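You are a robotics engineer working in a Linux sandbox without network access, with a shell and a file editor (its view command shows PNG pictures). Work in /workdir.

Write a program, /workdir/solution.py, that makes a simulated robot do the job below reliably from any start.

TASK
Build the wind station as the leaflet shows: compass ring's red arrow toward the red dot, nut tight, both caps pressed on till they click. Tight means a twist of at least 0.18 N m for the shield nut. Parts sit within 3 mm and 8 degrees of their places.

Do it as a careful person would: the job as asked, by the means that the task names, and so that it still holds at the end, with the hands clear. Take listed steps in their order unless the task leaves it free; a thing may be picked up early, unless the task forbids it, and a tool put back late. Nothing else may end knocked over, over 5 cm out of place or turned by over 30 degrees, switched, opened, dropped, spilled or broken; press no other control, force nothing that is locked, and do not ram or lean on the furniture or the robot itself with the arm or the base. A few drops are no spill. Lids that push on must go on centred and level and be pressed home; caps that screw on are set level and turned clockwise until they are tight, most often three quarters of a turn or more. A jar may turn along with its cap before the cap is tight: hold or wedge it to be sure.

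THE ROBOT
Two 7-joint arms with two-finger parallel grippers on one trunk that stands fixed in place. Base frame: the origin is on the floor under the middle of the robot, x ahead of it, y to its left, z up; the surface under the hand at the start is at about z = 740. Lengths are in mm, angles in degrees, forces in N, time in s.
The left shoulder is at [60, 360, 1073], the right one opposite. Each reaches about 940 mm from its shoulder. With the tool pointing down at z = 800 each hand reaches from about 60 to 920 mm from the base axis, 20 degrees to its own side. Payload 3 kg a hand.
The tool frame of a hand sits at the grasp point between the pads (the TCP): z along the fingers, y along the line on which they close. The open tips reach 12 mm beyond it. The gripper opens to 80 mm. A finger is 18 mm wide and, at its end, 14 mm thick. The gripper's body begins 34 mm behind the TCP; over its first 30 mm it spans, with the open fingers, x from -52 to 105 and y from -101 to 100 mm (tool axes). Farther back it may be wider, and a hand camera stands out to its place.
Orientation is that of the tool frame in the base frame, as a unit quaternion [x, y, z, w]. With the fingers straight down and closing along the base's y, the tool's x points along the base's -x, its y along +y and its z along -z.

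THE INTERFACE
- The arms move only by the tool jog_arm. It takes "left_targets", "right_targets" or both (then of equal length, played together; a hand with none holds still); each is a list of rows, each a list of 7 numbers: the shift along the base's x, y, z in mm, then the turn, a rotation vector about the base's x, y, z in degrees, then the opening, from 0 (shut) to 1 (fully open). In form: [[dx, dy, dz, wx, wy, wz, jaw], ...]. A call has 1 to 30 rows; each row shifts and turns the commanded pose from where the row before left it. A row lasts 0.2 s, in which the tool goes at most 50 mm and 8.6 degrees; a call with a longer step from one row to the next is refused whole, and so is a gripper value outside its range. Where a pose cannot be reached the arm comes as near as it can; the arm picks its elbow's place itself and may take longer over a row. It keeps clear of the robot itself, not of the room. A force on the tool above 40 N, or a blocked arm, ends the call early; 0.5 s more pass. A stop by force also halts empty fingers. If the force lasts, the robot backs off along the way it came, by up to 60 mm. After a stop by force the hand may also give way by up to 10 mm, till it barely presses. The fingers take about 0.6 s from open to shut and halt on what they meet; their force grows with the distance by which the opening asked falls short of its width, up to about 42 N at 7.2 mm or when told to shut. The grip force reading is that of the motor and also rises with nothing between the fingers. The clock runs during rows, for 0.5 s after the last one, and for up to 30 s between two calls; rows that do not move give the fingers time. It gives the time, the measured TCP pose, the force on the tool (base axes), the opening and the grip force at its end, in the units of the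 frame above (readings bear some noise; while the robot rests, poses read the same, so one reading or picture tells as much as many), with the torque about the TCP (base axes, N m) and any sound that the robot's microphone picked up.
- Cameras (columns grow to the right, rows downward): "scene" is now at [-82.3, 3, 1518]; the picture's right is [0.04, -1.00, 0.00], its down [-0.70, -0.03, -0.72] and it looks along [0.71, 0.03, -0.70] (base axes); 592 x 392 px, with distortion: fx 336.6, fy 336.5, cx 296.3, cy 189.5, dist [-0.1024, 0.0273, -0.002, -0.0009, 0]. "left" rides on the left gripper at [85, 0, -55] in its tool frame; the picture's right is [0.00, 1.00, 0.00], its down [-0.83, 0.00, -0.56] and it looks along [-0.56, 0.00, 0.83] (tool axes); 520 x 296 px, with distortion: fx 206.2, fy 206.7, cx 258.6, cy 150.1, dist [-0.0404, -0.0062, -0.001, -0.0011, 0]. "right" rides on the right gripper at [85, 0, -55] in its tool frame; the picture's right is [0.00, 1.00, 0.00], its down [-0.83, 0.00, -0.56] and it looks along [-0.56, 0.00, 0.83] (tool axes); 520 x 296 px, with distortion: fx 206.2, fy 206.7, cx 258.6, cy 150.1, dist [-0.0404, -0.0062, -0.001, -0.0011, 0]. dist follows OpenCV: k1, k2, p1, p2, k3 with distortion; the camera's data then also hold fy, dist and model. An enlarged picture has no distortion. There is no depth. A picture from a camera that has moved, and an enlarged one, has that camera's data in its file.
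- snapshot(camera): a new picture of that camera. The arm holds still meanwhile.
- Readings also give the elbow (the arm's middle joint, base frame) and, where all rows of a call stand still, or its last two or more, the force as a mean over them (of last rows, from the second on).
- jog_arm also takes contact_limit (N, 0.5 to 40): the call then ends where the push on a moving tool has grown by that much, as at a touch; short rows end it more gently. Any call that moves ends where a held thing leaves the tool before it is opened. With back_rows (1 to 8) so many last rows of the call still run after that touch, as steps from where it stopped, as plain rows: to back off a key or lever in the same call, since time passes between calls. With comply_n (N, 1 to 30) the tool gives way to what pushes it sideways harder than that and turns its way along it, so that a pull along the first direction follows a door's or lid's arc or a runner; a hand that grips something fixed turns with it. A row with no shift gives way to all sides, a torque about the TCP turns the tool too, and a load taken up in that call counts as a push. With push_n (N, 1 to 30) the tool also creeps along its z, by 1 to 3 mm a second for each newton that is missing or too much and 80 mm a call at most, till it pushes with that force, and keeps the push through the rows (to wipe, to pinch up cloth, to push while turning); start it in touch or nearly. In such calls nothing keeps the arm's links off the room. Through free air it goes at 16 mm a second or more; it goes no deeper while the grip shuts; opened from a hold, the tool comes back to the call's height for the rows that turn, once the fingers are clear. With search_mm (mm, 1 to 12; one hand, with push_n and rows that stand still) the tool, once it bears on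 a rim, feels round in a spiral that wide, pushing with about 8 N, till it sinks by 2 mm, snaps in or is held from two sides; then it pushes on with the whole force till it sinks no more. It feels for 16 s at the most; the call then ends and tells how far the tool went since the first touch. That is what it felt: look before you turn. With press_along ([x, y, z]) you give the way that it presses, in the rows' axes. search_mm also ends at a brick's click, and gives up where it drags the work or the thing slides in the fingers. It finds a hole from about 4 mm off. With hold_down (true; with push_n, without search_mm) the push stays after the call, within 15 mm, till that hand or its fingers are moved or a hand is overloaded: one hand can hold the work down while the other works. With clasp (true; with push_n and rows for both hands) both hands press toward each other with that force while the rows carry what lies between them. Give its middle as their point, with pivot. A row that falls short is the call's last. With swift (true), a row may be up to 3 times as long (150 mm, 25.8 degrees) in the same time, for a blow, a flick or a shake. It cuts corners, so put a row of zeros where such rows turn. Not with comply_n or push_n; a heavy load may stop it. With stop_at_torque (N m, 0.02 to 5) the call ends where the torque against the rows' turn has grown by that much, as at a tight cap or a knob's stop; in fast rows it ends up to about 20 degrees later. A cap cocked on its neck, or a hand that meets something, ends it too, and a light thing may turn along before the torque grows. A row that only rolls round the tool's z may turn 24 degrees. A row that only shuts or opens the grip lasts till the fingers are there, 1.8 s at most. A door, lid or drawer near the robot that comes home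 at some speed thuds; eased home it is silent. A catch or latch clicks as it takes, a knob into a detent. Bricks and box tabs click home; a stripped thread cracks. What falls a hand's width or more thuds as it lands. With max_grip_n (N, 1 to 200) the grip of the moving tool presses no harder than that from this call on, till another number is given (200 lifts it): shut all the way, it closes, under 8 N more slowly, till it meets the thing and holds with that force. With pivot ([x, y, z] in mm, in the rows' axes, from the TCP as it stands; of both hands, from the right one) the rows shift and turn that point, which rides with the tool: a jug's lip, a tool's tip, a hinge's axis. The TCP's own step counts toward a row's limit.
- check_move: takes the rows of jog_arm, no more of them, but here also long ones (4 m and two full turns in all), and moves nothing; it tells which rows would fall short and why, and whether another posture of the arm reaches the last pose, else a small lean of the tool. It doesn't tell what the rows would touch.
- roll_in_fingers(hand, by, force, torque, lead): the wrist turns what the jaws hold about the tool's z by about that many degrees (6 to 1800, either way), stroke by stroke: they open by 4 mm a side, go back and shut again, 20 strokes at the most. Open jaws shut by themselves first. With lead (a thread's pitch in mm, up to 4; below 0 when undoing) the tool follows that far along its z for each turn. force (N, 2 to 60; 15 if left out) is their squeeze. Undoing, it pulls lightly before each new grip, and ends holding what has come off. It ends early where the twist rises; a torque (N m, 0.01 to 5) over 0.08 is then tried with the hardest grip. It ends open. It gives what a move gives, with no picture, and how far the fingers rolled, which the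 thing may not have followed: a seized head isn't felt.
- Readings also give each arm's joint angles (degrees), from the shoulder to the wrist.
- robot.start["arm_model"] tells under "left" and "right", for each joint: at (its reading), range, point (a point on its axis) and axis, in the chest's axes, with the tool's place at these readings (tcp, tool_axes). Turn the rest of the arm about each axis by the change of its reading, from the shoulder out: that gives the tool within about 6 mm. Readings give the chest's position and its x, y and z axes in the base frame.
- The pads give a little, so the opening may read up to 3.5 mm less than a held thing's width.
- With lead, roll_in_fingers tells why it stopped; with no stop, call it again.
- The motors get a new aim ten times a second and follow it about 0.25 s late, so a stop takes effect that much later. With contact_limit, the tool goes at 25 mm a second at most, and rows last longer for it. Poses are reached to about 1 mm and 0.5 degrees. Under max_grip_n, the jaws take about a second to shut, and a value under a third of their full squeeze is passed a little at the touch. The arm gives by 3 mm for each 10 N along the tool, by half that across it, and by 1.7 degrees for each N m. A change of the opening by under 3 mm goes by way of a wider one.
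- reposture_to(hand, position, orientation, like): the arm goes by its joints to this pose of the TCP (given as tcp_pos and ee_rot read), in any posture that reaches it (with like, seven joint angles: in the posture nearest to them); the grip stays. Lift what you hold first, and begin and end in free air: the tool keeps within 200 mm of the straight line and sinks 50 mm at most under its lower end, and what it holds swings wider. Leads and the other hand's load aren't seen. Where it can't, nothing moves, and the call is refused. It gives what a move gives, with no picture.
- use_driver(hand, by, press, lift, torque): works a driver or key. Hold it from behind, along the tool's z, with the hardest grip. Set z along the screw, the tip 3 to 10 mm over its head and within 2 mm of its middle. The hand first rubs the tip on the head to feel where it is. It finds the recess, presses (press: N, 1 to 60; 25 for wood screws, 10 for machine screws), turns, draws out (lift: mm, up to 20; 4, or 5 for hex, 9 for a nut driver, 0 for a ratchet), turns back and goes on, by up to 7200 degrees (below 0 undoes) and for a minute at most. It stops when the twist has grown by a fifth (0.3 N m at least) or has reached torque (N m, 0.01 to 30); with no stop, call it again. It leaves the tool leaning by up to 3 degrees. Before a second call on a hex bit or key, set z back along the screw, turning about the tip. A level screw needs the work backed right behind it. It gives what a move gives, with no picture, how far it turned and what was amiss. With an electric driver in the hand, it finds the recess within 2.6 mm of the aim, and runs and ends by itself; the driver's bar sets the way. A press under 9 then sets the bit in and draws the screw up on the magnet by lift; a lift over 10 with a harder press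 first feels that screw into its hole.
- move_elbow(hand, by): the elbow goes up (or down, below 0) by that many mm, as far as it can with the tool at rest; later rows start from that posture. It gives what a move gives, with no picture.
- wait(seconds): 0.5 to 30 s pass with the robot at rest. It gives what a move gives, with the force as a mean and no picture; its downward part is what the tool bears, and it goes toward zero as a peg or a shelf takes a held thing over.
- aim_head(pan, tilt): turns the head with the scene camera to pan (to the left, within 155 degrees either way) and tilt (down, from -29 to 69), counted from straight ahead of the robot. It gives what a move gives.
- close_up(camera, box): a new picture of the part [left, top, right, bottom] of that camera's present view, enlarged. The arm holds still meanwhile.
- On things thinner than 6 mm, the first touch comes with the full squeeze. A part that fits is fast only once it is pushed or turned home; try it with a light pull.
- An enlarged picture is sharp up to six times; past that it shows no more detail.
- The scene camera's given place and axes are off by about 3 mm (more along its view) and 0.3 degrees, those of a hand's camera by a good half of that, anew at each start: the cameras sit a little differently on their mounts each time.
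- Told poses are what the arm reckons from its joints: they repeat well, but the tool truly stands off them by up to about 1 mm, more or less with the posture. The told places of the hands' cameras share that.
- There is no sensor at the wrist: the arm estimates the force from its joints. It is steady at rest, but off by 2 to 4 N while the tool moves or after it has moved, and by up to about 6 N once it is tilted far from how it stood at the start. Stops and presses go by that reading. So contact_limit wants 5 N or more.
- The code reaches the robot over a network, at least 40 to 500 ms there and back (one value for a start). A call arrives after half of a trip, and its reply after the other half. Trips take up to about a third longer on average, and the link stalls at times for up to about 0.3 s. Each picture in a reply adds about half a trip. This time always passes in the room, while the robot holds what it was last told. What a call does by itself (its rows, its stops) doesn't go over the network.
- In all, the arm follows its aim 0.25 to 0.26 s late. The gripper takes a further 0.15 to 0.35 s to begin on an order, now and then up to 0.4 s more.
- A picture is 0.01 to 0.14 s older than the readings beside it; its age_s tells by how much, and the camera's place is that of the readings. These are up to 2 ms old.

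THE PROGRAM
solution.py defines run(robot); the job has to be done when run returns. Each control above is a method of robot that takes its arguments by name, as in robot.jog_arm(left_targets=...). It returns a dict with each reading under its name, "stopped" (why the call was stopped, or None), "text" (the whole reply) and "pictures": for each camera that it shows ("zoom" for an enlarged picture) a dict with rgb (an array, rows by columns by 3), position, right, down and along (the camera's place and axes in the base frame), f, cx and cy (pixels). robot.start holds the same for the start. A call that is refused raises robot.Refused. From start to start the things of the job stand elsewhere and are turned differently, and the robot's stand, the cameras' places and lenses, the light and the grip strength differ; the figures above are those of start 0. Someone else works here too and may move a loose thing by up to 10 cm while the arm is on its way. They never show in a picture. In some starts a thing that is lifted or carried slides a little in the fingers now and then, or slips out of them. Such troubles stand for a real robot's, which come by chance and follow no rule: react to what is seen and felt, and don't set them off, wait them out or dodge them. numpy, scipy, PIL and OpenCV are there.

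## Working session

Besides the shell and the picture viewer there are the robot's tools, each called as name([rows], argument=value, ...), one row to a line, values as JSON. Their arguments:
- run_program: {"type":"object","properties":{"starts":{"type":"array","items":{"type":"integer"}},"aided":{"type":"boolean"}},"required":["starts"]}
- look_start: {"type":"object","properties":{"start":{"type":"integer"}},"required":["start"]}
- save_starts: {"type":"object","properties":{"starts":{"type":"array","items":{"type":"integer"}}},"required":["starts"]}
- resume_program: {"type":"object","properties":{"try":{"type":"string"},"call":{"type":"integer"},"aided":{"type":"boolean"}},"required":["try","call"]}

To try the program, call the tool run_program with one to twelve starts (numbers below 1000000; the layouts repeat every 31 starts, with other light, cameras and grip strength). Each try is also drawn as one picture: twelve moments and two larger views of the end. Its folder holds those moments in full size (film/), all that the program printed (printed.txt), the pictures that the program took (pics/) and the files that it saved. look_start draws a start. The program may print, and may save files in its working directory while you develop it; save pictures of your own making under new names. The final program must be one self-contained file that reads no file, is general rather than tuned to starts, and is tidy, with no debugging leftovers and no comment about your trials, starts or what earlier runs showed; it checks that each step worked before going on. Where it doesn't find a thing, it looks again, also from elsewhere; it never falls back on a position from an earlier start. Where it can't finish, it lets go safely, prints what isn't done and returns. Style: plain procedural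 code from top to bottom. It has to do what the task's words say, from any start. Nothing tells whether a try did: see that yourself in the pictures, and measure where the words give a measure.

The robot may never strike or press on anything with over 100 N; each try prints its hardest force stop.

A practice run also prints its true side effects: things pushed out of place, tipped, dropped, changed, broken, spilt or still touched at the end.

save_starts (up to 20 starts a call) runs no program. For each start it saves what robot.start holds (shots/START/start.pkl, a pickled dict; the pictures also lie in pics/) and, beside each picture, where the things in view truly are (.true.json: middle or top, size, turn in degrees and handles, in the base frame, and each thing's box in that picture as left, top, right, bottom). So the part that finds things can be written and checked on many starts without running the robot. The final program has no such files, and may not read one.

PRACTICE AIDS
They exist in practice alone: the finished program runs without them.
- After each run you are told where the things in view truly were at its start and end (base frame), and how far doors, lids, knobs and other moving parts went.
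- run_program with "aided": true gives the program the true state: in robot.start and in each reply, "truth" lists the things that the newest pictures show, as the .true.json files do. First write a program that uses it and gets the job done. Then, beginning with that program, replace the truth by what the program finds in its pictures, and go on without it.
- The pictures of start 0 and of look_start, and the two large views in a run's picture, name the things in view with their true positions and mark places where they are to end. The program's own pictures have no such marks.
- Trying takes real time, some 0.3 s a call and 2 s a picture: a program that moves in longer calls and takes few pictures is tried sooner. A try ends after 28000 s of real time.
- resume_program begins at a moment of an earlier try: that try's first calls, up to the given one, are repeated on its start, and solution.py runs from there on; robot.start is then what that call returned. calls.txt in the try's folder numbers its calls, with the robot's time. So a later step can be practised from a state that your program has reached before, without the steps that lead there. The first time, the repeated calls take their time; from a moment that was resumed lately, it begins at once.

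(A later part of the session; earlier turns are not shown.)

```bash
cd /workdir && cat src/c_fit.py src/d_robot.py
```

```text
# ---------------------------------------------------------------- fitting models to pictures

def camera_pose(picture):
    pose = np.eye(4)
    axes = np.c_[picture["right"], picture["down"], picture["along"]]
    pose[:3, :3] = Rotation.from_matrix(axes).as_matrix()
    pose[:3, 3] = picture["position"]
    return pose


def as_view(picture, pose, screens=()):
    """A close-up with its camera's pose and the (model, pose) pairs that may stand in front of things."""
    rgb = np.asarray(picture["rgb"], np.float32)
    tone = np.log(cv2.GaussianBlur(rgb, (0, 0), 0.9) + 60) * 100
    grain = np.median(length(tone[2::3, ::3] - tone[:-2:3, ::3])) / 2
    return {"rgb": rgb, "tone": tone, "faint": 0.7 + 1.5 * grain, "pose": pose, "f": picture["f"],
            "centre": np.array([picture["cx"], picture["cy"]]), "screens": list(screens)}


def project(view, points):
    local = carried(inverse(view["pose"]), points)
    return view["centre"] + view["f"] * local[..., :2] / np.maximum(local[..., 2:], 1.0)


def on_level(view, pixel, z):
    ray = view["pose"][:3, :3] @ np.r_[(np.asarray(pixel) - view["centre"]) / view["f"], 1.0]
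    return view["pose"][:3, 3] + ray * (z - view["pose"][2, 3]) / ray[2]


def in_frame(view, pixels, margin=3):
    size = np.array(view["rgb"].shape[1::-1])
    return ((pixels >= margin) & (pixels <= size - 1 - margin)).all(-1)


def hidden(eye, points, bodies):
    """Which points lie behind one of the bodies, seen from the eye."""
    behind = np.zeros(len(points), bool)
    for model, pose in bodies:
        back = inverse(pose)
        start = carried(back, points)
        rays = carried(back, eye) - start
        far = length(rays)
        rays /= far[:, None]
        for planes in model["planes"]:
            height = start @ planes[:, :3].T + planes[:, 3] + 0.04
            rate = rays @ planes[:, :3].T
            cross = -height / np.where(np.abs(rate) < 1e-9, 1e-9, rate)
            enter = np.where(rate <= -1e-9, cross, 0).max(1, initial=0)
            leave = np.where(rate > -1e-9, cross, np.inf).min(1)
            behind |= enter < np.minimum(leave, far)
    return behind


def visible_edges(model, pose, view, spacing=4.0):
    """Evenly spaced points on the edges that the view should show, and a second point a little farther along each."""
    eye = view["pose"][:3, 3]
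    corners = carried(pose, model["corners"])
    rays = carried(inverse(pose), eye) - model["corners"][model["edges"][:, 0]]
    facing = np.einsum("esk,ek->es", model["sides"], rays) >= 0
    start, end = corners[model["edges"][np.where(model["sharp"], facing.any(1), facing[:, 0] != facing[:, 1])].T]
    spans = np.minimum(length(project(view, end) - project(view, start)), 3000)
    ends = np.cumsum(spans)
    along = np.arange(spacing / 2, ends[-1], spacing)
    index = np.searchsorted(ends, along)
    lines = (end - start)[index]
    points = end[index] - lines * ((ends[index] - along) / spans[index])[:, None]
    keep = np.flatnonzero(in_frame(view, project(view, points)))
    keep = keep[~hidden(eye, points[keep], [(model, pose)] + view["screens"])]
    return np.stack([points, points + 0.001 * lines])[:, keep]


def outline(view, edges):
    """The edge points, their pixels and the edges' normals in the picture."""
    pixels, farther = project(view, edges)
    tangent = farther - pixels
    return edges[0], pixels, np.c_[-tangent[:, 1], tangent[:, 0]] / (length(tangent)[:, None] + 1e-12)


def nearest_edges(view, pixels, normals, reach):
    """For each pixel, the way along its normal to the likeliest edge, and how clear that edge is (0 to 1)."""
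    steps = np.arange(-np.ceil(reach) - 2, np.ceil(reach) + 3)
    spots = pixels[:, None] + steps[:, None] * normals[:, None]
    tangents = (normals @ [[0, -1], [1, 0]])[:, None]
    profile = np.mean([cv2.remap(view["tone"], (spots + k * tangents).astype(np.float32), None, cv2.INTER_LINEAR,
                                 borderMode=cv2.BORDER_REPLICATE) for k in (-3, -1.5, 0, 1.5, 3)], axis=0)
    slope = length(profile[:, 2:] - profile[:, :-2]) / 2
    before, here, after = slope[:, :-2], slope[:, 1:-1], slope[:, 2:]
    clear = here ** 2 / (here ** 2 + view["faint"] ** 2) * ((here >= before) & (here > after))
    best = (clear * here ** 0.25 * np.exp(-(steps[2:-2] / reach) ** 2)).argmax(1)
    pick = np.arange(len(best)), best
    fine = 0.5 * (after[pick] - before[pick]) / np.maximum(2 * here[pick] - before[pick] - after[pick], 1e-6)
    return steps[2:-2][best] + np.clip(fine, -0.5, 0.5), clear[pick]


def pixels_per_mm(view, point):
    return view["f"] / carried(inverse(view["pose"]), point)[2]


def refine(model, pose, views, spread, reach=1.5):
    """Draws the model's edges onto those of the views. Gives the pose and the share of edges that were found.

    spread tells how far the pose may be off: three shifts and three turns in base axes, 0 for what is known.
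    """
    guess, free = pose, np.flatnonzero(spread)
    prior = 1 / np.asarray(spread, float)[free]
    support = 0.0
    for window in (reach, reach, 0.6 * reach, 0.35 * reach, 0.3, 0.25, 0.25):
        rows, errors, found = [np.diag(prior)], [step_between(pose, guess)[free] * prior], [np.zeros(10)]
        for view in views:
            points, pixels, normals = outline(view, visible_edges(model, pose, view))
            if len(points) == 0:
                continue
            scale = pixels_per_mm(view, points.mean(0))
            span = max(window * scale, 2.0)
            way, clear = nearest_edges(view, pixels, normals, span)
            slopes = np.stack([((project(view, points + 0.01 * axis) - pixels) * normals).sum(1) / 0.01
                               for axis in np.eye(3)], 1)
            slopes = np.c_[slopes, np.radians(np.cross(points - pose[:3, 3], slopes))]
            weight = 0.5 * clear / (1 + (2 * way / span) ** 2)
            rows.append(slopes[:, free] * weight[:, None])
            errors.append(way * weight)
            found.append(clear * (np.abs(way) < max(1.0, 0.2 * scale)))
        step = np.zeros(6)
        step[free] = np.linalg.lstsq(np.vstack(rows), np.concatenate(errors), rcond=None)[0]
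        pose, support = nudged(pose, step), np.concatenate(found).mean()
    return pose, support


def widened(image, pixels):
    size = 2 * int(round(pixels)) + 1
    return cv2.dilate(image, cv2.getStructuringElement(cv2.MORPH_ELLIPSE, (size, size)))


def edge_maps(view, slack, weight=1):
    """How clear an edge of each of eight directions lies within slack pixels of each pixel; with a border of zeros."""
    tone = cv2.GaussianBlur(view["tone"], (0, 0), 0.8)
    across, down = cv2.Sobel(tone, -1, 1, 0) / 8, cv2.Sobel(tone, -1, 0, 1) / 8
    xx, yy, xy = (across * across).sum(2), (down * down).sum(2), (across * down).sum(2)
    layers = [weight * np.maximum((xx - yy) * np.cos(double) + 2 * xy * np.sin(double), 0)
              / (xx + yy + 2 * view["faint"] ** 2) for double in np.arange(8) * np.pi / 4]
    return np.stack([np.pad(cv2.GaussianBlur(widened(np.float32(layer), slack), (0, 0), max(slack / 2, 0.5)), 1)
                     for layer in layers])


def edge_scores(view, maps, edges, offsets):
    """For each of the offsets, the share of the shifted edge points that lie on a like edge of the maps."""
    points, _, normals = outline(view, edges)
    direction = np.round(np.arctan2(normals[:, 1], normals[:, 0]) * 8 / np.pi).astype(np.int32) % 8
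    back, (_, high, wide) = inverse(view["pose"]), maps.shape
    lens = np.array([[view["f"], 0, view["centre"][0] + 1.5], [0, view["f"], view["centre"][1] + 1.5], [0, 0, 1]])
    places, shifts = np.float32(lens @ carried(back, points).T), np.float32(lens @ back[:3, :3] @ offsets.T)
    x, y, z = places[:, :, None] + shifts[:, None]
    column, row = np.int32(x / z).clip(0, wide - 1), np.int32(y / z).clip(0, high - 1)
    return maps.take((direction[:, None] * high + row) * wide + column).sum(0) / (len(points) + 10)


def lattice(pitch, *spans):
    """Offsets on a grid that reaches both ways along each of the span vectors."""
    rows = [np.linspace(-span, span, 2 * int(np.ceil(length(span) / pitch - 1e-6)) + 1) for span in spans]
    return np.array([sum(steps) for steps in itertools.product(*rows)])


def search(model, poses, view, span, spread, axes=(0, 1), tries=3):
    """The best fit among the poses, each shifted by up to span along two base axes."""
    scale = pixels_per_mm(view, poses[0][:3, 3])
    pitch = max(span / 12, 1.5 / scale)
    maps, offsets = edge_maps(view, 0.5 * pitch * scale), lattice(pitch, *span * np.eye(3)[list(axes)])
    ranked = []
    for pose in poses:
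        scores = edge_scores(view, maps, visible_edges(model, pose, view, max(3.0, 1.3 * scale)), offsets)
        for _ in range(2):
            best = scores.argmax()
            ranked.append((scores[best], shift(*offsets[best]) @ pose))
            scores[length(offsets - offsets[best]) < 2.5 * pitch] = 0
    ranked.sort(key=lambda entry: -entry[0])
    return max((refine(model, pose, [view], spread, max(1.2 * pitch, 1.0)) for _, pose in ranked[:tries]),
               key=lambda fit: fit[1])
# ---------------------------------------------------------------- moving

SIDE = {"left": 1, "right": -1}
OTHER = {"left": "right", "right": "left"}
FULL_GAP = 80.0
CAMERA_AT = (85.0, 0.0, -55.0)
HIGH = TABLE + 190
ELBOW_UP = [0, 10, 0, 125, 0, 50, -120]


def connect(robot):
    """The record that all steps share: readings, commanded poses, camera data and the known things."""
    job = {"robot": robot, "now": dict(robot.start), "beam": None, "mounted": [], "things": [], "load": None,
           "lifted": None, "offered": None, "spent": [], "heard": [], "homes": {}, "aim": {}, "gap": {},
           "shoulder": {}, "stretch": {}, "lens": {}, "mount": {}, "bias": {}, "fix": {}}
    for camera, picture in robot.start["pictures"].items():
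        job["lens"][camera] = {"f": picture["f"], "centre": np.array([picture["cx"], picture["cy"]]),
                               "size": np.array(picture["rgb"].shape[1::-1]), "k": picture.get("dist", (0, 0))[:2]}
        job["fix"][camera] = np.eye(4)
        job["mount"][camera] = camera_pose(picture)
    for hand in SIDE:
        joints = np.array(robot.start["arm_model"][hand]["point"]) + robot.start["chest position"]
        job["shoulder"][hand] = joints[0]
        job["stretch"][hand] = length(joints[3] - joints[0]) + length(joints[4] - joints[3])
        job["aim"][hand] = tool_pose(job, hand)
        job["gap"][hand] = FULL_GAP
        job["bias"][hand] = shift(*carried(tool_pose(job, hand), CAMERA_AT) - job["mount"][hand][:3, 3])
        job["mount"][hand] = inverse(tool_pose(job, hand)) @ job["bias"][hand] @ job["mount"][hand]
    return job


def call(job, control, **arguments):
    reply = getattr(job["robot"], control)(**arguments)
    job["now"].update(reply)
    job["heard"] += [reply["heard"]] if reply.get("heard") else []
    return reply


def tool_pose(job, hand):
    pose = shift(*job["now"][hand + "_tcp_pos"])
    pose[:3, :3] = Rotation.from_quat(job["now"][hand + "_ee_rot"]).as_matrix()
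    return pose


def leaning(point, azimuth, lean):
    """The tool at the point, its fingers tipped from straight down toward the azimuth, its camera on top."""
    return shift(*point) @ turn(z=azimuth) @ turn(y=-lean) @ turn(x=180)


def outward(job, hand, point):
    return bearing_of(point - job["shoulder"][hand])


def spare_reach(job, hand, pose):
    """By how much the arm could stretch farther than the tool pose needs."""
    shoulder = carried(inverse(pose), job["shoulder"][hand])
    return job["stretch"][hand] - np.hypot(length(shoulder[:2]) - 88, shoulder[2] + 207)


def attitude(job, hand, pose):
    """How the tool is tipped from straight down (about x and y) and how far the wrist is swung from outward."""
    axis = np.array([pose[1, 2], -pose[0, 2]])
    tip = axis * (180 - tilt_of(pose)) / max(length(axis), 1e-9)
    swing = (yaw_of(turn(*-tip) @ pose) - outward(job, hand, pose[:3, 3])) * SIDE[hand]
    return np.r_[tip, 135 + wrapped(swing - 135)]


def ease(job, hand, pose):
    """The smaller of the arm's spare reach and the wrist's spare swing at the tool pose."""
    swing = attitude(job, hand, pose)[2]
    return min(spare_reach(job, hand, pose) - 5, swing + 20, 290 - swing)


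def way_to(job, hand, start, goal, stride):
    """The poses, one for each row, on the straight way from start to goal."""
    first, last = attitude(job, hand, start), attitude(job, hand, goal)
    line = goal[:3, 3] - start[:3, 3]
    count = int(length(line) / stride) + 1
    while True:
        poses = [start]
        for share in np.arange(1, count + 1) / count:
            point, (tip_x, tip_y, swing) = start[:3, 3] + share * line, first + share * (last - first)
            azimuth = outward(job, hand, point) + swing * SIDE[hand]
            poses.append(shift(*point) @ turn(tip_x, tip_y) @ turn(z=azimuth) @ turn(x=180))
        sharpest = max(length(step_between(before, after)[3:]) for before, after in zip(poses, poses[1:]))
        if sharpest < 8.3:
            return poses[1:]
        count = int(count * sharpest / 8.3) + 1


def play(job, hand, poses, gaps=None, **options):
    """Runs through the poses, one a row. Gives the last reply; where the tool ends elsewhere, that is the new aim."""
    rows = []
    for pose, gap in zip(poses, gaps or [job["gap"][hand]] * len(poses)):
        step = step_between(job["aim"][hand], pose)
        count = int(max(length(step[:3]) / 49, length(step[3:]) / 8.5)) + 1
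        step = (step / count).round(1)
        job["aim"][hand], job["gap"][hand] = nudged(job["aim"][hand], count * step), gap
        rows += [step.tolist() + [float(np.clip(gap / FULL_GAP, 0, 1))]] * count
    for begin in range(0, len(rows), 30):
        reply = call(job, "jog_arm", **{hand + "_targets": rows[begin:begin + 30]}, **options)
        if reply["stopped"]:
            break
    error = step_between(job["aim"][hand], tool_pose(job, hand))
    if reply["stopped"] or length(error[:3]) > 2 or length(error[3:]) > 1:
        job["aim"][hand] = tool_pose(job, hand)
    return reply


def way_through(job, hand, goals, stride):
    """The poses from the present aim through the goals, with a rest at each corner."""
    poses = [job["aim"][hand]]
    for goal in goals:
        if length(step_between(poses[-1], goal)) > 0.15:
            poses += way_to(job, hand, poses[-1], goal, stride) + [goal]
    return poses


def feel(job, hand, *goals, stride=40.0, gap=None, **options):
    """Sets the fingers' gap, then moves through the goals. Gives the reason if it was stopped on the way."""
    poses = way_through(job, hand, goals, stride)
    if gap in (None, job["gap"][hand]):
        poses, gap = poses[1:], job["gap"][hand]
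    return play(job, hand, poses, [gap] * len(poses), **options)["stopped"] if poses else None


def move(job, hand, *goals, **options):
    stopped = feel(job, hand, *goals, **options)
    if stopped:
        raise Mishap(f"a move of the {hand} hand was {stopped}")


def set_gap(job, hand, gap, **options):
    play(job, hand, [job["aim"][hand]], [gap], **options)


def press(job, hand, force, **options):
    play(job, hand, [job["aim"][hand]] * 5, push_n=force, press_along=[0, 0, -1], **options)
    job["aim"][hand] = tool_pose(job, hand)


def settle(job, hand, goal, within):
    """Makes up for what the joints' friction keeps the tool from the goal."""
    for _ in range(3):
        error = step_between(tool_pose(job, hand), goal)
        if length(error[:2]) < within and abs(error[2]) < 0.9:
            break
        move(job, hand, nudged(job["aim"][hand], error * [0.8, 0.8, 0.8, 0.5, 0.5, 0.5]))


def park(job, hand):
    """Takes the hand out of the way, and brings its elbow back up if it has strayed."""
    rest = leaning([480, 500 * SIDE[hand], HIGH + 50], 70 * SIDE[hand], 0)
    if length(step_between(job["aim"][hand], rest)) > 5:
        move(job, hand, at_level(job["aim"][hand], HIGH), rest, stride=48)
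        if np.abs(np.subtract(job["now"][hand + "_joint angles"], ELBOW_UP))[:6].max() > 70:
            call(job, "reposture_to", hand=hand, position=rest[:3, 3].tolist(), like=ELBOW_UP,
                 orientation=Rotation.from_matrix(rest[:3, :3]).as_quat().tolist())
            job["aim"][hand] = tool_pose(job, hand)


# ---------------------------------------------------------------- looking

def close_up(job, camera, points, margin):
    """A close-up that shows the points with a margin round them."""
    lens = job["lens"][camera]
    pose = job["mount"][camera] if camera == "scene" else tool_pose(job, camera) @ job["mount"][camera]
    local = carried(inverse(pose @ job["fix"][camera]), points)
    depth = np.maximum(local[:, 2:], 30)
    flat = np.vstack([local[:, :2] - margin, local[:, :2] + margin]) / np.vstack([depth, depth])
    bend = np.minimum((flat ** 2).sum(1, keepdims=True), 2)
    pixels = lens["centre"] + lens["f"] * flat * (1 + lens["k"][0] * bend + lens["k"][1] * bend ** 2)
    low, high = np.clip(pixels.min(0), 0, lens["size"]), np.clip(pixels.max(0), 0, lens["size"])
    half = lens["size"] / 2 * np.clip(((high - low) / lens["size"]).max(), 1 / 6, 0.9)
    middle = np.clip((low + high) / 2, half, lens["size"] - half)
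    box = np.r_[middle - half, middle + half].round(1).clip(0, np.tile(lens["size"], 2))
    picture = call(job, "close_up", camera=camera, box=box.tolist())["pictures"]["zoom"]
    if camera == "scene":
        return as_view(picture, camera_pose(picture) @ job["fix"][camera])
    tool = job["bias"][camera] @ camera_pose(picture) @ inverse(job["mount"][camera])
    fingers = finger_shape(job["now"][camera + "_width"]), tool
    return dict(as_view(picture, tool @ job["mount"][camera] @ job["fix"][camera], [fingers]), tool=tool)


def in_tool_frame(view):
    back = inverse(view["tool"])
    return dict(view, pose=back @ view["pose"], screens=[(model, back @ pose) for model, pose in view["screens"]])


def calibrate(job, hand):
    """Finds how the hand's camera sits on its mount from its picture of the open fingers."""
    for x, y in ((640, 480), (720, 520), (700, 420)):
        move(job, hand, leaning([x, y * SIDE[hand], HIGH], 10 * SIDE[hand], 40), gap=FULL_GAP, stride=48)
        fingers = finger_shape(job["now"][hand + "_width"])
        view = in_tool_frame(close_up(job, hand, carried(tool_pose(job, hand), [[0, -55, 3], [0, 55, 3]]), 6))
        pose, support = search(fingers, [shift(x) for x in np.arange(-7.5, 8, 1.5)], dict(view, screens=[]), 7,
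                               (4, 4, 4, 0.1, 0.02, 0.1), (1, 2), 6)
        if support > 0.5:
            job["fix"][hand] = inverse(job["mount"][hand]) @ inverse(pose) @ view["pose"]
            return
    raise Mishap(f"the {hand} camera does not show the fingers clearly")
```

```bash
cd /workdir && cat src/e_survey.py src/f_handle.py
```

```text
# ---------------------------------------------------------------- finding things with the head camera

# Ranges of log(red / green), log(blue / green) and log(brightness), each relative to the table top.
COLOURS = {
    "white": ((0.04, 0.36), (0.0, 0.3), (0.3, 9)),
    "black": ((-0.04, 0.36), (-0.04, 0.32), (-9, -0.65)),
    "dark": ((0.06, 0.45), (-0.1, 0.45), (-9, 0.1)),
    "steel": ((0.06, 0.45), (-0.1, 0.45), (-9, 9)),
    "blue": ((-9, -0.14), (0.38, 9), (-9, 9)),
    "navy": ((-0.2, 0.3), (0.33, 9), (-0.9, 0.2)),
    "green": ((-9, -0.2), (-9, -0.05), (-0.9, 9)),
    "orange": ((0.66, 9), (-9, -0.12), (-9, 9)),
    "red": ((0.75, 9), (-0.25, 9), (-9, 9)),
    "wood": ((0.31, 0.64), (-0.44, -0.07), (-0.9, 9)),
    "gold": ((0.2, 0.68), (-9, -0.45), (-9, 9)),
}
# For each kind: its colours and the turn after which it looks the same again (0 for a round thing).
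LOOKS = {
    "shield plate": (("white",), 0), "shield roof": (("green",), 0), "shield nut": (("black",), 0),
    "compass ring": (("white",), 360), "bearing": (("navy",), 0), "cap": (("red",), 0),
    "rotor hub": (("black",), 120), "vane hub": (("blue",), 180), "scoop": (("orange",), 360),
    "pointer": (("blue", "gold"), 360), "tail": (("blue",), 360),
    "scoop rack": (("wood",), 180), "vane rack": (("wood",), 180), "tray": (("wood",), 180),
}
KIT = {"shield plate": 3, "shield roof": 1, "shield nut": 1, "compass ring": 1, "bearing": 2, "cap": 2,
       "rotor hub": 1, "vane hub": 1, "scoop": 3, "pointer": 1, "tail": 1}
HUB = {"scoop": "rotor hub", "pointer": "vane hub", "tail": "vane hub"}
HOLDER = {"bearing": "tray", "cap": "tray", "scoop": "scoop rack", "pointer": "vane rack", "tail": "vane rack"}


def balanced(view):
    """The view's colours relative to that of the green table top."""
    rgb = view["rgb"] + 8
    cloth = rgb[rgb[..., 1] > 1.04 * rgb[..., [0, 2]].max(2)]
    return rgb / np.median(cloth if len(cloth) > 5000 else rgb.reshape(-1, 3), axis=0)


def tinted(view, colours):
    red, green, blue = np.log(cv2.GaussianBlur(colours, (0, 0), 1)).transpose(2, 0, 1)
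    return dict(view, tint=np.dstack([red - green, blue - green, (red + green + blue) / 3]))


def joined(tiles, f=1400.0):
    """One view made of several close-ups from the same place."""
    spans = [(np.array([[0, 0], tile["rgb"].shape[1::-1]]) - tile["centre"]) * f / tile["f"] for tile in tiles]
    low, high = np.min(spans, axis=(0, 1)), np.max(spans, axis=(0, 1))
    size = tuple(int(extent) for extent in high - low)
    total, weights = np.zeros(size[::-1] + (3,), np.float32), np.full(size[::-1] + (1,), 1e-6, np.float32)
    for tile in tiles:
        rgb, zoom = balanced(tile), f / tile["f"]
        warp = np.c_[np.eye(2) * zoom, -tile["centre"] * zoom - low]
        weight = np.outer(np.hanning(rgb.shape[0]), np.hanning(rgb.shape[1])).astype(np.float32)
        weight = cv2.warpAffine(weight, warp, size)[..., None]
        total += weight * cv2.warpAffine(rgb, warp, size, flags=cv2.INTER_CUBIC, borderMode=cv2.BORDER_REPLICATE)
        weights += weight
    colours = np.maximum((total + 1e-6) / weights, 0.02)
    return tinted(as_view({"rgb": 90 * colours, "f": f, "cx": -low[0], "cy": -low[1]}, tiles[0]["pose"]), colours)


def colour_mask(view, colours):
    masks = [((view["tint"] > low) & (view["tint"] < high)).all(2)
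             for low, high in (np.transpose(COLOURS[colour]) for colour in colours)]
    return cv2.morphologyEx(np.any(masks, axis=0).astype(np.uint8), cv2.MORPH_CLOSE, np.ones((5, 5), np.uint8))


def silhouette(view, solids, pose):
    """The area that the solids cover in the view, cut to its box, and that box's upper left corner."""
    shapes = [project(view, carried(pose, solid)) for solid in solids]
    corner = np.floor(np.vstack(shapes).min(0)).astype(int)
    area = np.zeros(np.ceil(np.vstack(shapes).max(0) - corner + 1).astype(int)[::-1], np.uint8)
    for pixels in shapes:
        cv2.fillConvexPoly(area, cv2.convexHull((pixels - corner).round().astype(np.int32)), 1)
    return area, corner


def coverage(view, mask, solids, pose):
    """The share of the solids' picture that the mask covers."""
    area, corner = silhouette(view, solids, pose)
    pixels = np.argwhere(area)[:, ::-1] + corner
    column, row = pixels[in_frame(view, pixels, 0)].T
    return mask[row, column].sum() / len(pixels)


def lay_over(view, blob, corner, model, pose):
    """Slides the model over the table till it covers the most of the blob. Gives how alike they are, and the pose."""
    area, origin = silhouette(view, model["solids"], pose)
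    padded = np.pad(blob, [(extent, extent) for extent in area.shape])
    overlaps = cv2.matchTemplate(padded, area, cv2.TM_CCORR)
    shared = overlaps.max()
    way = np.argwhere(overlaps > 0.98 * shared).mean(0)[::-1] + corner - area.shape[::-1] - origin
    middle = carried(pose, model["middle"])
    moved = shift(*on_level(view, project(view, middle) + way, middle[2]) - middle) @ pose
    return shared / (area.sum() + blob.sum() - shared), moved


def sightings(view, kind, rests, taken):
    """The fits of a kind to the free blobs of its colour as (score, pose). rests: the ways that it may lie."""
    model, (colours, period) = MODELS[kind], LOOKS[kind]
    mask = colour_mask(view, colours) & (1 - taken)
    count, labels, boxes, middles = cv2.connectedComponentsWithStats(cv2.dilate(mask, np.ones((11, 11), np.uint8)))
    found = []
    for label in range(1, count):
        left, top, wide, high, _ = boxes[label]
        box = np.s_[top:top + high, left:left + wide]
        blob = mask[box] * (labels[box] == label)
        if blob.sum() < 60 or max(wide, high) > 12 * model["radius"]:
            continue
        for rest in rests:
            middle = carried(rest, model["middle"])
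            place = shift(*on_level(view, middles[label], middle[2])[:2])
            yaws = np.arange(0, max(period if tilt_of(rest) % 180 < 1 else 360, 1), min(350 // model["radius"], 10))
            laid = [lay_over(view, blob, (left, top), model, place @ turn(z=yaw) @ shift(*-middle[:2]) @ rest)
                    for yaw in yaws]
            best = max(alike for alike, _ in laid)
            if best > 0.15:
                poses = [pose for alike, pose in laid if alike > 0.8 * best]
                pose, support = search(model, poses, view, 7, (9, 9, 0, 0, 0, 9 * (len(yaws) > 1)))
                found.append((support * np.sqrt(coverage(view, mask, model["solids"], pose)), pose))
    return found


def find_beam(view):
    """The beam's pose, from its orange post at one end and its red dot at the other."""
    spots = []
    for colour, height, least in (("orange", 42, 500), ("red", 24, 20)):
        _, _, boxes, middles = cv2.connectedComponentsWithStats(colour_mask(view, [colour]))
        spots.append([on_level(view, middle, TABLE + height)[:2]
                      for box, middle in zip(boxes[1:], middles[1:]) if box[4] > least])
    fits = [(None, 0.0)]
    for post in spots[0]:
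        for dot in spots[1]:
            if abs(length(dot - post) - np.hypot(2 * POST_X, 37)) < 10:
                pose = shift(*post, TABLE) @ turn(z=bearing_of(dot - post) + bearing_of([2 * POST_X, 37]))
                fits.append(search(MODELS["beam"], [pose @ shift(POST_X)], view, 8, (9, 9, 0, 0, 0, 3)))
    return max(fits, key=lambda fit: fit[1])


def stored_rest(kind):
    """How a kind lies when it has not been touched."""
    if kind not in HOLDER:
        return shift(z=TABLE)
    return shift(z=TABLE + 10) if HOLDER[kind] == "tray" else shift(z=TABLE + 30.3) @ turn(y=2.7)


def covered(view, bodies):
    """The mask of what the bodies cover in the view."""
    mask = np.zeros(view["rgb"].shape[:2], np.uint8)
    for model, pose in bodies:
        for solid in model["solids"]:
            pixels = project(view, carried(pose, solid)).clip(-9999, 9999)
            cv2.fillConvexPoly(mask, cv2.convexHull(pixels.round().astype(np.int32)), 1)
    return mask


def take_stock(view, wanted, known):
    """The best sightings of the wanted kinds (a list with repeats) that hide neither each other nor known bodies."""
    taken, things, wanted, before = covered(view, known), [], list(wanted), -1
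    while len(things) > before:
        before = len(things)
        seen = [(score, kind, pose) for kind in sorted(set(wanted))
                for score, pose in sightings(view, kind, [stored_rest(kind)], taken)]
        for score, kind, pose in sorted(seen, key=lambda entry: -entry[0]):
            if score > 0.2 and kind in wanted and coverage(view, taken, MODELS[kind]["solids"], pose) < 0.5:
                things.append({"kind": kind, "pose": pose, "doubted": False})
                wanted.remove(kind)
                taken |= covered(view, [(MODELS[kind], pose)])
    return things


# ---------------------------------------------------------------- what is where

def without(things, *but):
    return [thing for thing in things if not any(thing is other for other in but)]


def of_kind(things, *kinds):
    return [thing for thing in things if thing["kind"] in kinds]


def station(job):
    return [job["beam"]] + job["mounted"]


def as_bodies(things, change=np.eye(4)):
    return [(MODELS[thing["kind"]], change @ thing["pose"]) for thing in things]


def obstacles(job, *but):
    return as_bodies(without(station(job) + job["things"], *but))


def hand_bodies(pose, gap):
    return [(HAND, pose), (finger_shape(round(gap)), pose)]


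def opening_for(width):
    return min(width + 14, FULL_GAP)


def load_bodies(job, pose):
    return [(MODELS[job["load"]["kind"]], pose @ job["load"]["held"])] if job["load"] else []


def displace(things, change):
    for thing in things:
        thing["pose"] = change @ thing["pose"]


def travel(job, hand, goal, gap=None):
    """Takes the hand to the goal on the lowest way that keeps it and its load clear of all known things."""
    park(job, OTHER[hand])
    start, bodies, opening = job["aim"][hand], obstacles(job), gap or job["now"][hand + "_width"]
    for level in range(55 if job["load"] else 95, 216, 20):
        first, last = at_level(start, TABLE + level), at_level(goal, TABLE + level)
        if all(clearance(hand_bodies(pose, opening) + load_bodies(job, pose), bodies) > 8
               for pose in way_to(job, hand, first, last, 15)):
            break
    move(job, hand, first, last, goal, gap=gap)


def screens_near(job, spot, *but):
    """The known things that may hide something at the spot; a little lower, so as not to hide what lies on them."""
    return [(model, raised(pose, -1.2)) for model, pose in obstacles(job, *but)
            if length(pose[:3, 3] - spot) < model["radius"] + 110]


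def look_at(job, hand, thing, span, spread, turns=(0,), heights=(0,)):
    """Fits a thing anew to a close-up from the hand. Gives its pose and the share of its edges that were found."""
    model = MODELS[thing["kind"]]
    points = carried(thing["pose"], model["corners"])
    view = close_up(job, hand, points, span + 2)
    view["screens"] += load_bodies(job, view["tool"]) + screens_near(job, points.mean(0), thing)
    poses = [nudged(thing["pose"], [0, 0, height, 0, 0, angle]) for angle in turns for height in heights]
    return search(model, poses, view, span, spread, tries=5)


def follow(job, hand, things, *arguments):
    """Looks at the first of the things, and moves all of them as it has moved. Gives that change."""
    pose, support = look_at(job, hand, things[0], *arguments)
    if support < 0.33:
        raise Mishap(f"the {things[0]['kind']} is not where it was")
    change = pose @ inverse(things[0]["pose"])
    displace(things, change)
    return change


def measure_beam(job):
    """Fits the beam to two views of the right hand's camera. Gives the shift that this made."""
    beam, views = job["beam"]["pose"], []
    for post in (POST_X, 0):
        spot = carried(beam, [post, -75, 165])
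        travel(job, "right", leaning(spot, outward(job, "right", spot), 35), FULL_GAP)
        views.append(close_up(job, "right", carried(beam, block(post - 40, post + 40, 45, 24, 70)), 12))
        views[-1]["screens"] += as_bodies(job["mounted"])
    pose, _ = search(MODELS["beam"], [beam], views[0], 18, (9, 9, 0, 0, 0, 1))
    pose, support = refine(MODELS["beam"], pose, views, (3, 3, 1, 0, 0, 1), 2.0)
    if support < 0.33:
        raise Mishap("the hand's camera does not find the base")
    displace(station(job), pose @ inverse(beam))
    return shift(*(pose - beam)[:2, 3])


# ---------------------------------------------------------------- picking and placing

PINCH = np.array([-5.5, 0.0, 8.8])
ANY = range(0, 360, 15)
# The grips of each kind in order of choice: the point of it (x, z) that the fingertips pinch, its width there,
# the hand's leans in order of choice, and the turns about its axis at which it can be gripped.
BY_HEAD = [((-3, 5.8), 12.8, (21, 15, 27, 10, 32), [0])]
GRIPS = {
    "shield plate": [((0, 15.5), 19, (34, 40), ANY)], "shield roof": [((0, 15.5), 19, (28, 22, 36), ANY)],
    "shield nut": [((0, 9.5), 29.5, (30, 22, 38), ANY)],
    "compass ring": [((0, 5.8), 58, (35, 31), turns) for turns in ([210], [90, 150, 270], ANY)],
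    "bearing": [((0, 4.8), 22, (22, 14, 28), ANY)], "cap": [((0, 6.5), 21, (18, 24, 12), ANY)],
    "rotor hub": [((-SOCKET_X - 3.5, 6.5), 16.7, (15, 8, 22), [60, 180, 300]),
                  ((-SOCKET_X - 3.5, 11), 16.7, (15, 8, 2, 22, 30), [60, 180, 300]), ((0, 21.6), 18.7, (20, 14), ANY)],
    "vane hub": [((0, 15), 18.7, (20, 14, 28), [0, 180]), ((0, 21.6), 18.7, (20, 14), ANY)],
    "scoop": BY_HEAD, "pointer": BY_HEAD, "tail": BY_HEAD,
}


def grip_pose(point, angle, lean):
    """The tool in the frame of a part that it holds."""
    return turn(z=angle) @ leaning([point[0], 0, point[1]], 0, lean) @ shift(*-PINCH)


def seat_turns(kind):
    """The turns about its axis at which a kind may sit in its place."""
    return [0] if LOOKS[kind][1] == 360 else ANY


def around(job, part):
    """What is in the way of a hand at the part. Its own holder counts as lower: the fingers are meant to come near."""
    return [(model, raised(pose, -7 * (model is MODELS.get(HOLDER.get(part["kind"])))))
            for model, pose in obstacles(job, part)]


def merit(job, hand, pose, gap, bodies):
    """How good a tool pose is to come down on, up to 8; below zero where it is out of reach or touches something."""
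    margin = min(ease(job, hand, pose), ease(job, hand, raised(pose, 60)), 8)
    for height in (0, 15, 30):
        if margin > 0:
            margin = clearance(hand_bodies(raised(pose, height), gap), bodies, margin)
    return margin * (1 - abs(attitude(job, hand, pose)[2] - 5) / 1000)


def grip_plans(job, hand, part, seat):
    """For each grip and lean, the best turns at which to take the part and to put it on its seat."""
    bodies, standing = around(job, part), upright(part["pose"])
    for point, width, leans, turns in GRIPS[part["kind"]]:
        pairs = [(angle, (angle + step) % 360) for angle in turns for step in seat_turns(part["kind"])]
        for lean in leans:
            picks = {angle: merit(job, hand, standing @ grip_pose(point, angle, lean), opening_for(width), bodies)
                     for angle in turns}
            places = {end: 3 * merit(job, hand, raised(seat, 4) @ grip_pose(point, end, lean), width + 8, bodies)
                      for end in {end for _, end in pairs}}
            angle, end = max(pairs, key=lambda pair: sorted([picks[pair[0]], places[pair[1]]]))
            yield {"merit": min(picks[angle], places[end]), "hand": hand, "part": part, "width": width,
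                   "grip": grip_pose(point, angle, lean), "seat": seat @ turn(z=end - angle), "at seat": places[end]}


def choose_grip(job, hands, parts, seat):
    """The first plan that leaves ample room, or else the best one."""
    best = {"merit": -np.inf}
    for plan in (plan for hand in hands for part in parts for plan in grip_plans(job, hand, part, seat)):
        best = max(best, plan, key=lambda entry: entry["merit"])
        if best["merit"] > 5:
            break
    return best


def holds(job, load):
    return 0.93 * load["width"] - 3.5 < job["now"][load["hand"] + "_width"] < load["width"] + 2


def grasp(job, hand, part, goal, width):
    """Brings the open fingers to the goal, shuts them on the part and makes it the load."""
    if not feel(job, hand, goal, gap=opening_for(width), stride=5, contact_limit=9):
        settle(job, hand, goal, 0.9)
    if length((tool_pose(job, hand) - goal)[:3, 3]) > 3:
        raise Mishap(f"the fingers do not get round the {part['kind']}")
    set_gap(job, hand, 0)
    load = dict(part, hand=hand, width=width, held=inverse(tool_pose(job, hand)) @ part["pose"])
    if not holds(job, load):
        raise Mishap(f"the fingers missed the {part['kind']}")
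    job["load"], job["lifted"], job["things"] = load, part["kind"], without(job["things"], part)


def pick(job, hand, parts, seat):
    """Takes one of the parts, by choice with this hand. Gives the seat, turned to suit the grip."""
    swing = 8 if parts[0]["kind"] in HUB else LOOKS[parts[0]["kind"]][1] // 2
    for _ in range(3):
        plan = choose_grip(job, [hand, OTHER[hand]], parts, seat)
        hand, part = plan["hand"], plan["part"]
        if plan["merit"] < 0.5:
            raise Mishap(f"no {part['kind']} lies where a hand can grip it")
        part["doubted"] = True
        travel(job, hand, raised(upright(part["pose"]) @ plan["grip"], 50), FULL_GAP)
        change = follow(job, hand, [part], 10, (5, 5, 0.3, 0, 0, 5 * (swing > 0)), range(-swing, swing + 1, 4))
        if abs(yaw_of(change)) < 10:
            break
    grasp(job, hand, part, upright(part["pose"]) @ plan["grip"], plan["width"])
    move(job, hand, raised(job["aim"][hand], 26), stride=7)
    return plan["seat"]


def check_load(job):
    """Finds from a close-up how the part sits between the fingers. Tells whether it has slid."""
    load = job["load"]
    model, hand, held = MODELS[load["kind"]], load["hand"], load["held"]
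    view = in_tool_frame(close_up(job, hand, carried(tool_pose(job, hand) @ held, model["corners"]), 7))
    still, support = search(model, [held], view, 0.8, (0.6, 0.6, 0.4, 0.2, 0.7, 0.5))
    rolls = load["kind"] in ("compass ring", "rotor hub", "vane hub")
    poses = [nudged(held, [0, 0, 0, 0, tip, 0]) @ turn(z=roll)
             for tip in range(-36, 37, 6) for roll in range(-18 * rolls, 18 * rolls + 1, 6)]
    slid, better = search(model, poses, view, 10, (3, 0.6, 3, 1, 6, 1), (0, 2), 8)
    if not holds(job, load) or max(support, better) < 0.4:
        raise Mishap(f"the {load['kind']} does not sit in the fingers as it should")
    load["held"] = slid if better > support + 0.1 else still
    return better > support + 0.1


def best_seat(job, seat):
    """The seat turned to suit the way the load is held."""
    load, bodies = job["load"], obstacles(job)
    seats = [seat @ turn(z=angle) for angle in seat_turns(load["kind"])]
    merits = [merit(job, load["hand"], raised(option, 4) @ inverse(load["held"]), load["width"] + 8, bodies)
              for option in seats]
    if max(merits) < 0:
        raise Mishap(f"the {load['kind']} has slid too far in the fingers")
    return seats[np.argmax(merits)]


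def find_pin(job, hand, seat):
    """Moves the station to where a close-up shows the pin of the seat. Gives that change."""
    beam = job["beam"]["pose"]
    x = POST_X * round(carried(inverse(beam), seat[:3, 3])[0] / POST_X)
    view = close_up(job, hand, carried(beam, block(x - 12, x + 12, 12, 70, 108)), 10)
    view["screens"] += load_bodies(job, view["tool"])
    post = assembly([(shape(post_solids(x)), beam)] + as_bodies(job["mounted"]))
    pose, rough = search(post, [beam], view, 8, (5, 5, 0, 0, 0, 0))
    view["screens"] += as_bodies(job["mounted"], raised(pose, -1.2) @ inverse(beam))
    pose, fine = search(shape(post_solids(x)[-1:]), [pose], view, 2, (1, 1, 0, 0, 0, 0))
    if min(rough, fine) < 0.33:
        raise Mishap("the base is not where it was")
    displace(station(job), pose @ inverse(beam))
    return pose @ inverse(beam)


def line_up(job, seat, top, hub):
    """Carries the load to beside the top of its pin or socket. Gives the seat as the camera sees it from there."""
    hand = job["load"]["hand"]
    over = raised(seat @ inverse(job["load"]["held"]), top + 16)
    travel(job, hand, shift(*carried(turn(z=yaw_of(over)), [-20, -32, 12] if hub else [-48, 0, 0])) @ over)
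    if hub:
        return follow(job, hand, on_hub(job, hub), 3, (1, 1, 0, 0, 0, 5), range(-15, 16, 3)) @ seat
    return find_pin(job, hand, seat) @ seat


def hover(job, seat, top):
    """Holds the load upright over its pin or socket, however it sits in the fingers. Gives the seat, turned to suit."""
    for _ in range(3):
        move(job, job["load"]["hand"], raised(seat @ inverse(job["load"]["held"]), top + 13), stride=20)
        if not check_load(job):
            break
        seat = best_seat(job, seat)
    return seat


def lower(job, seat, entry):
    """Lets the load down onto its pin or into its socket, met at entry over the seat. Tells whether it got there."""
    hand, goal = job["load"]["hand"], seat @ inverse(job["load"]["held"])
    if feel(job, hand, raised(goal, entry + 2.5), stride=5, contact_limit=9):
        return False
    settle(job, hand, raised(goal, entry + 2.5), 0.45)
    for searches in range(4):
        aim, off = job["aim"][hand], (tool_pose(job, hand) - goal)[:3, 3]
        if off[2] < 1.5 or length(off[:2]) > 6:
            break
        slow = np.clip(off[2] - entry + 4, 0, off[2])
        depths = np.r_[np.arange(1.5, slow, 1.5), np.linspace(slow, off[2], int((off[2] - slow) / 4) + 2), off[2]]
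        stopped = play(job, hand, [raised(aim, -depth) for depth in depths], contact_limit=8)["stopped"]
        if stopped and searches < 2 and tool_pose(job, hand)[2, 3] > goal[2, 3] + 3:
            press(job, hand, 6, search_mm=3.5)
    off = (tool_pose(job, hand) - goal)[:3, 3]
    return off[2] < 3 and length(off[:2]) < 6


def release(job):
    hand, width = job["load"]["hand"], job["load"]["width"]
    job["load"] = None
    move(job, hand, raised(job["aim"][hand], 22), gap=width + 9, stride=8)
    move(job, hand, raised(job["aim"][hand], 25), gap=FULL_GAP)


def lay_down(job):
    """Sets the load down on a free spot of the table, upright if the grip lets it stand. Gives it as a thing."""
    load, bodies, options = job["load"], obstacles(job), []
    hand, held, model = load["hand"], load["held"], MODELS[load["kind"]]
    for spot in lattice(30, np.array([60, 0, 0]), np.array([0, 480, 0])) + [TABLE_FRONT + 150, 0, TABLE]:
        tool = leaning(spot, outward(job, hand, spot) + 20 * SIDE[hand], 10)
        if load["kind"] not in HUB and tilt_of(held) > 135:
            axis = (tool @ held)[:3, 2]
            tool = turn(z=bearing_of(axis)) @ inverse(toward(axis)) @ tool
        moving = hand_bodies(tool, opening_for(load["width"])) + load_bodies(job, tool)
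        lowest = min(carried(pose, body["corners"])[:, 2].min() for body, pose in moving)
        place = shift(*spot - np.r_[carried(tool @ held, model["middle"])[:2], lowest])
        if min(ease(job, hand, place @ tool), ease(job, hand, raised(place @ tool, 50))) > 5:
            room = clearance([(body, place @ pose) for body, pose in moving], bodies, 30)
            options.append((room - abs(spot[1]) / 50, place @ tool))
    room, tool = max(options, key=lambda option: option[0], default=(0, None))
    if room <= 0:
        raise Mishap(f"there is no room to set the {load['kind']} down")
    travel(job, hand, raised(tool, 30))
    feel(job, hand, tool, stride=4, contact_limit=6)
    part = {"kind": load["kind"], "pose": tool_pose(job, hand) @ held, "doubted": True}
    job["things"].append(part)
    release(job)
    return part


def sits_on(kind, pose, seat):
    askew = abs(wrapped(yaw_of(pose) - yaw_of(seat))) * (LOOKS[kind][1] == 360)
    return abs(pose[2, 3] - seat[2, 3]) < 2.5 and tilt_of(pose) < 6 and askew < 20


def is_seated(job, hand, part):
    """Checks by a close-up, and by another from farther back if need be, that a part sits where it should."""
    period = LOOKS[part["kind"]][1]
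    for back in (0, 30):
        move(job, hand, job["aim"][hand] @ shift(-back, 0, -back))
        pose, support = look_at(job, hand, part, 3, (1, 1, 3, 1, 1, 5 * (period > 0)),
                                range(-12, 13, 4) if period else (0,), (-2, 0, 2, 5, 9))
        if support > 0.4 and sits_on(part["kind"], pose, part["pose"]):
            return True
    return False


def take_as_mounted(job, part):
    job["mounted"].append(part)
    job.update(lifted=None, offered=None, spent=[])
```

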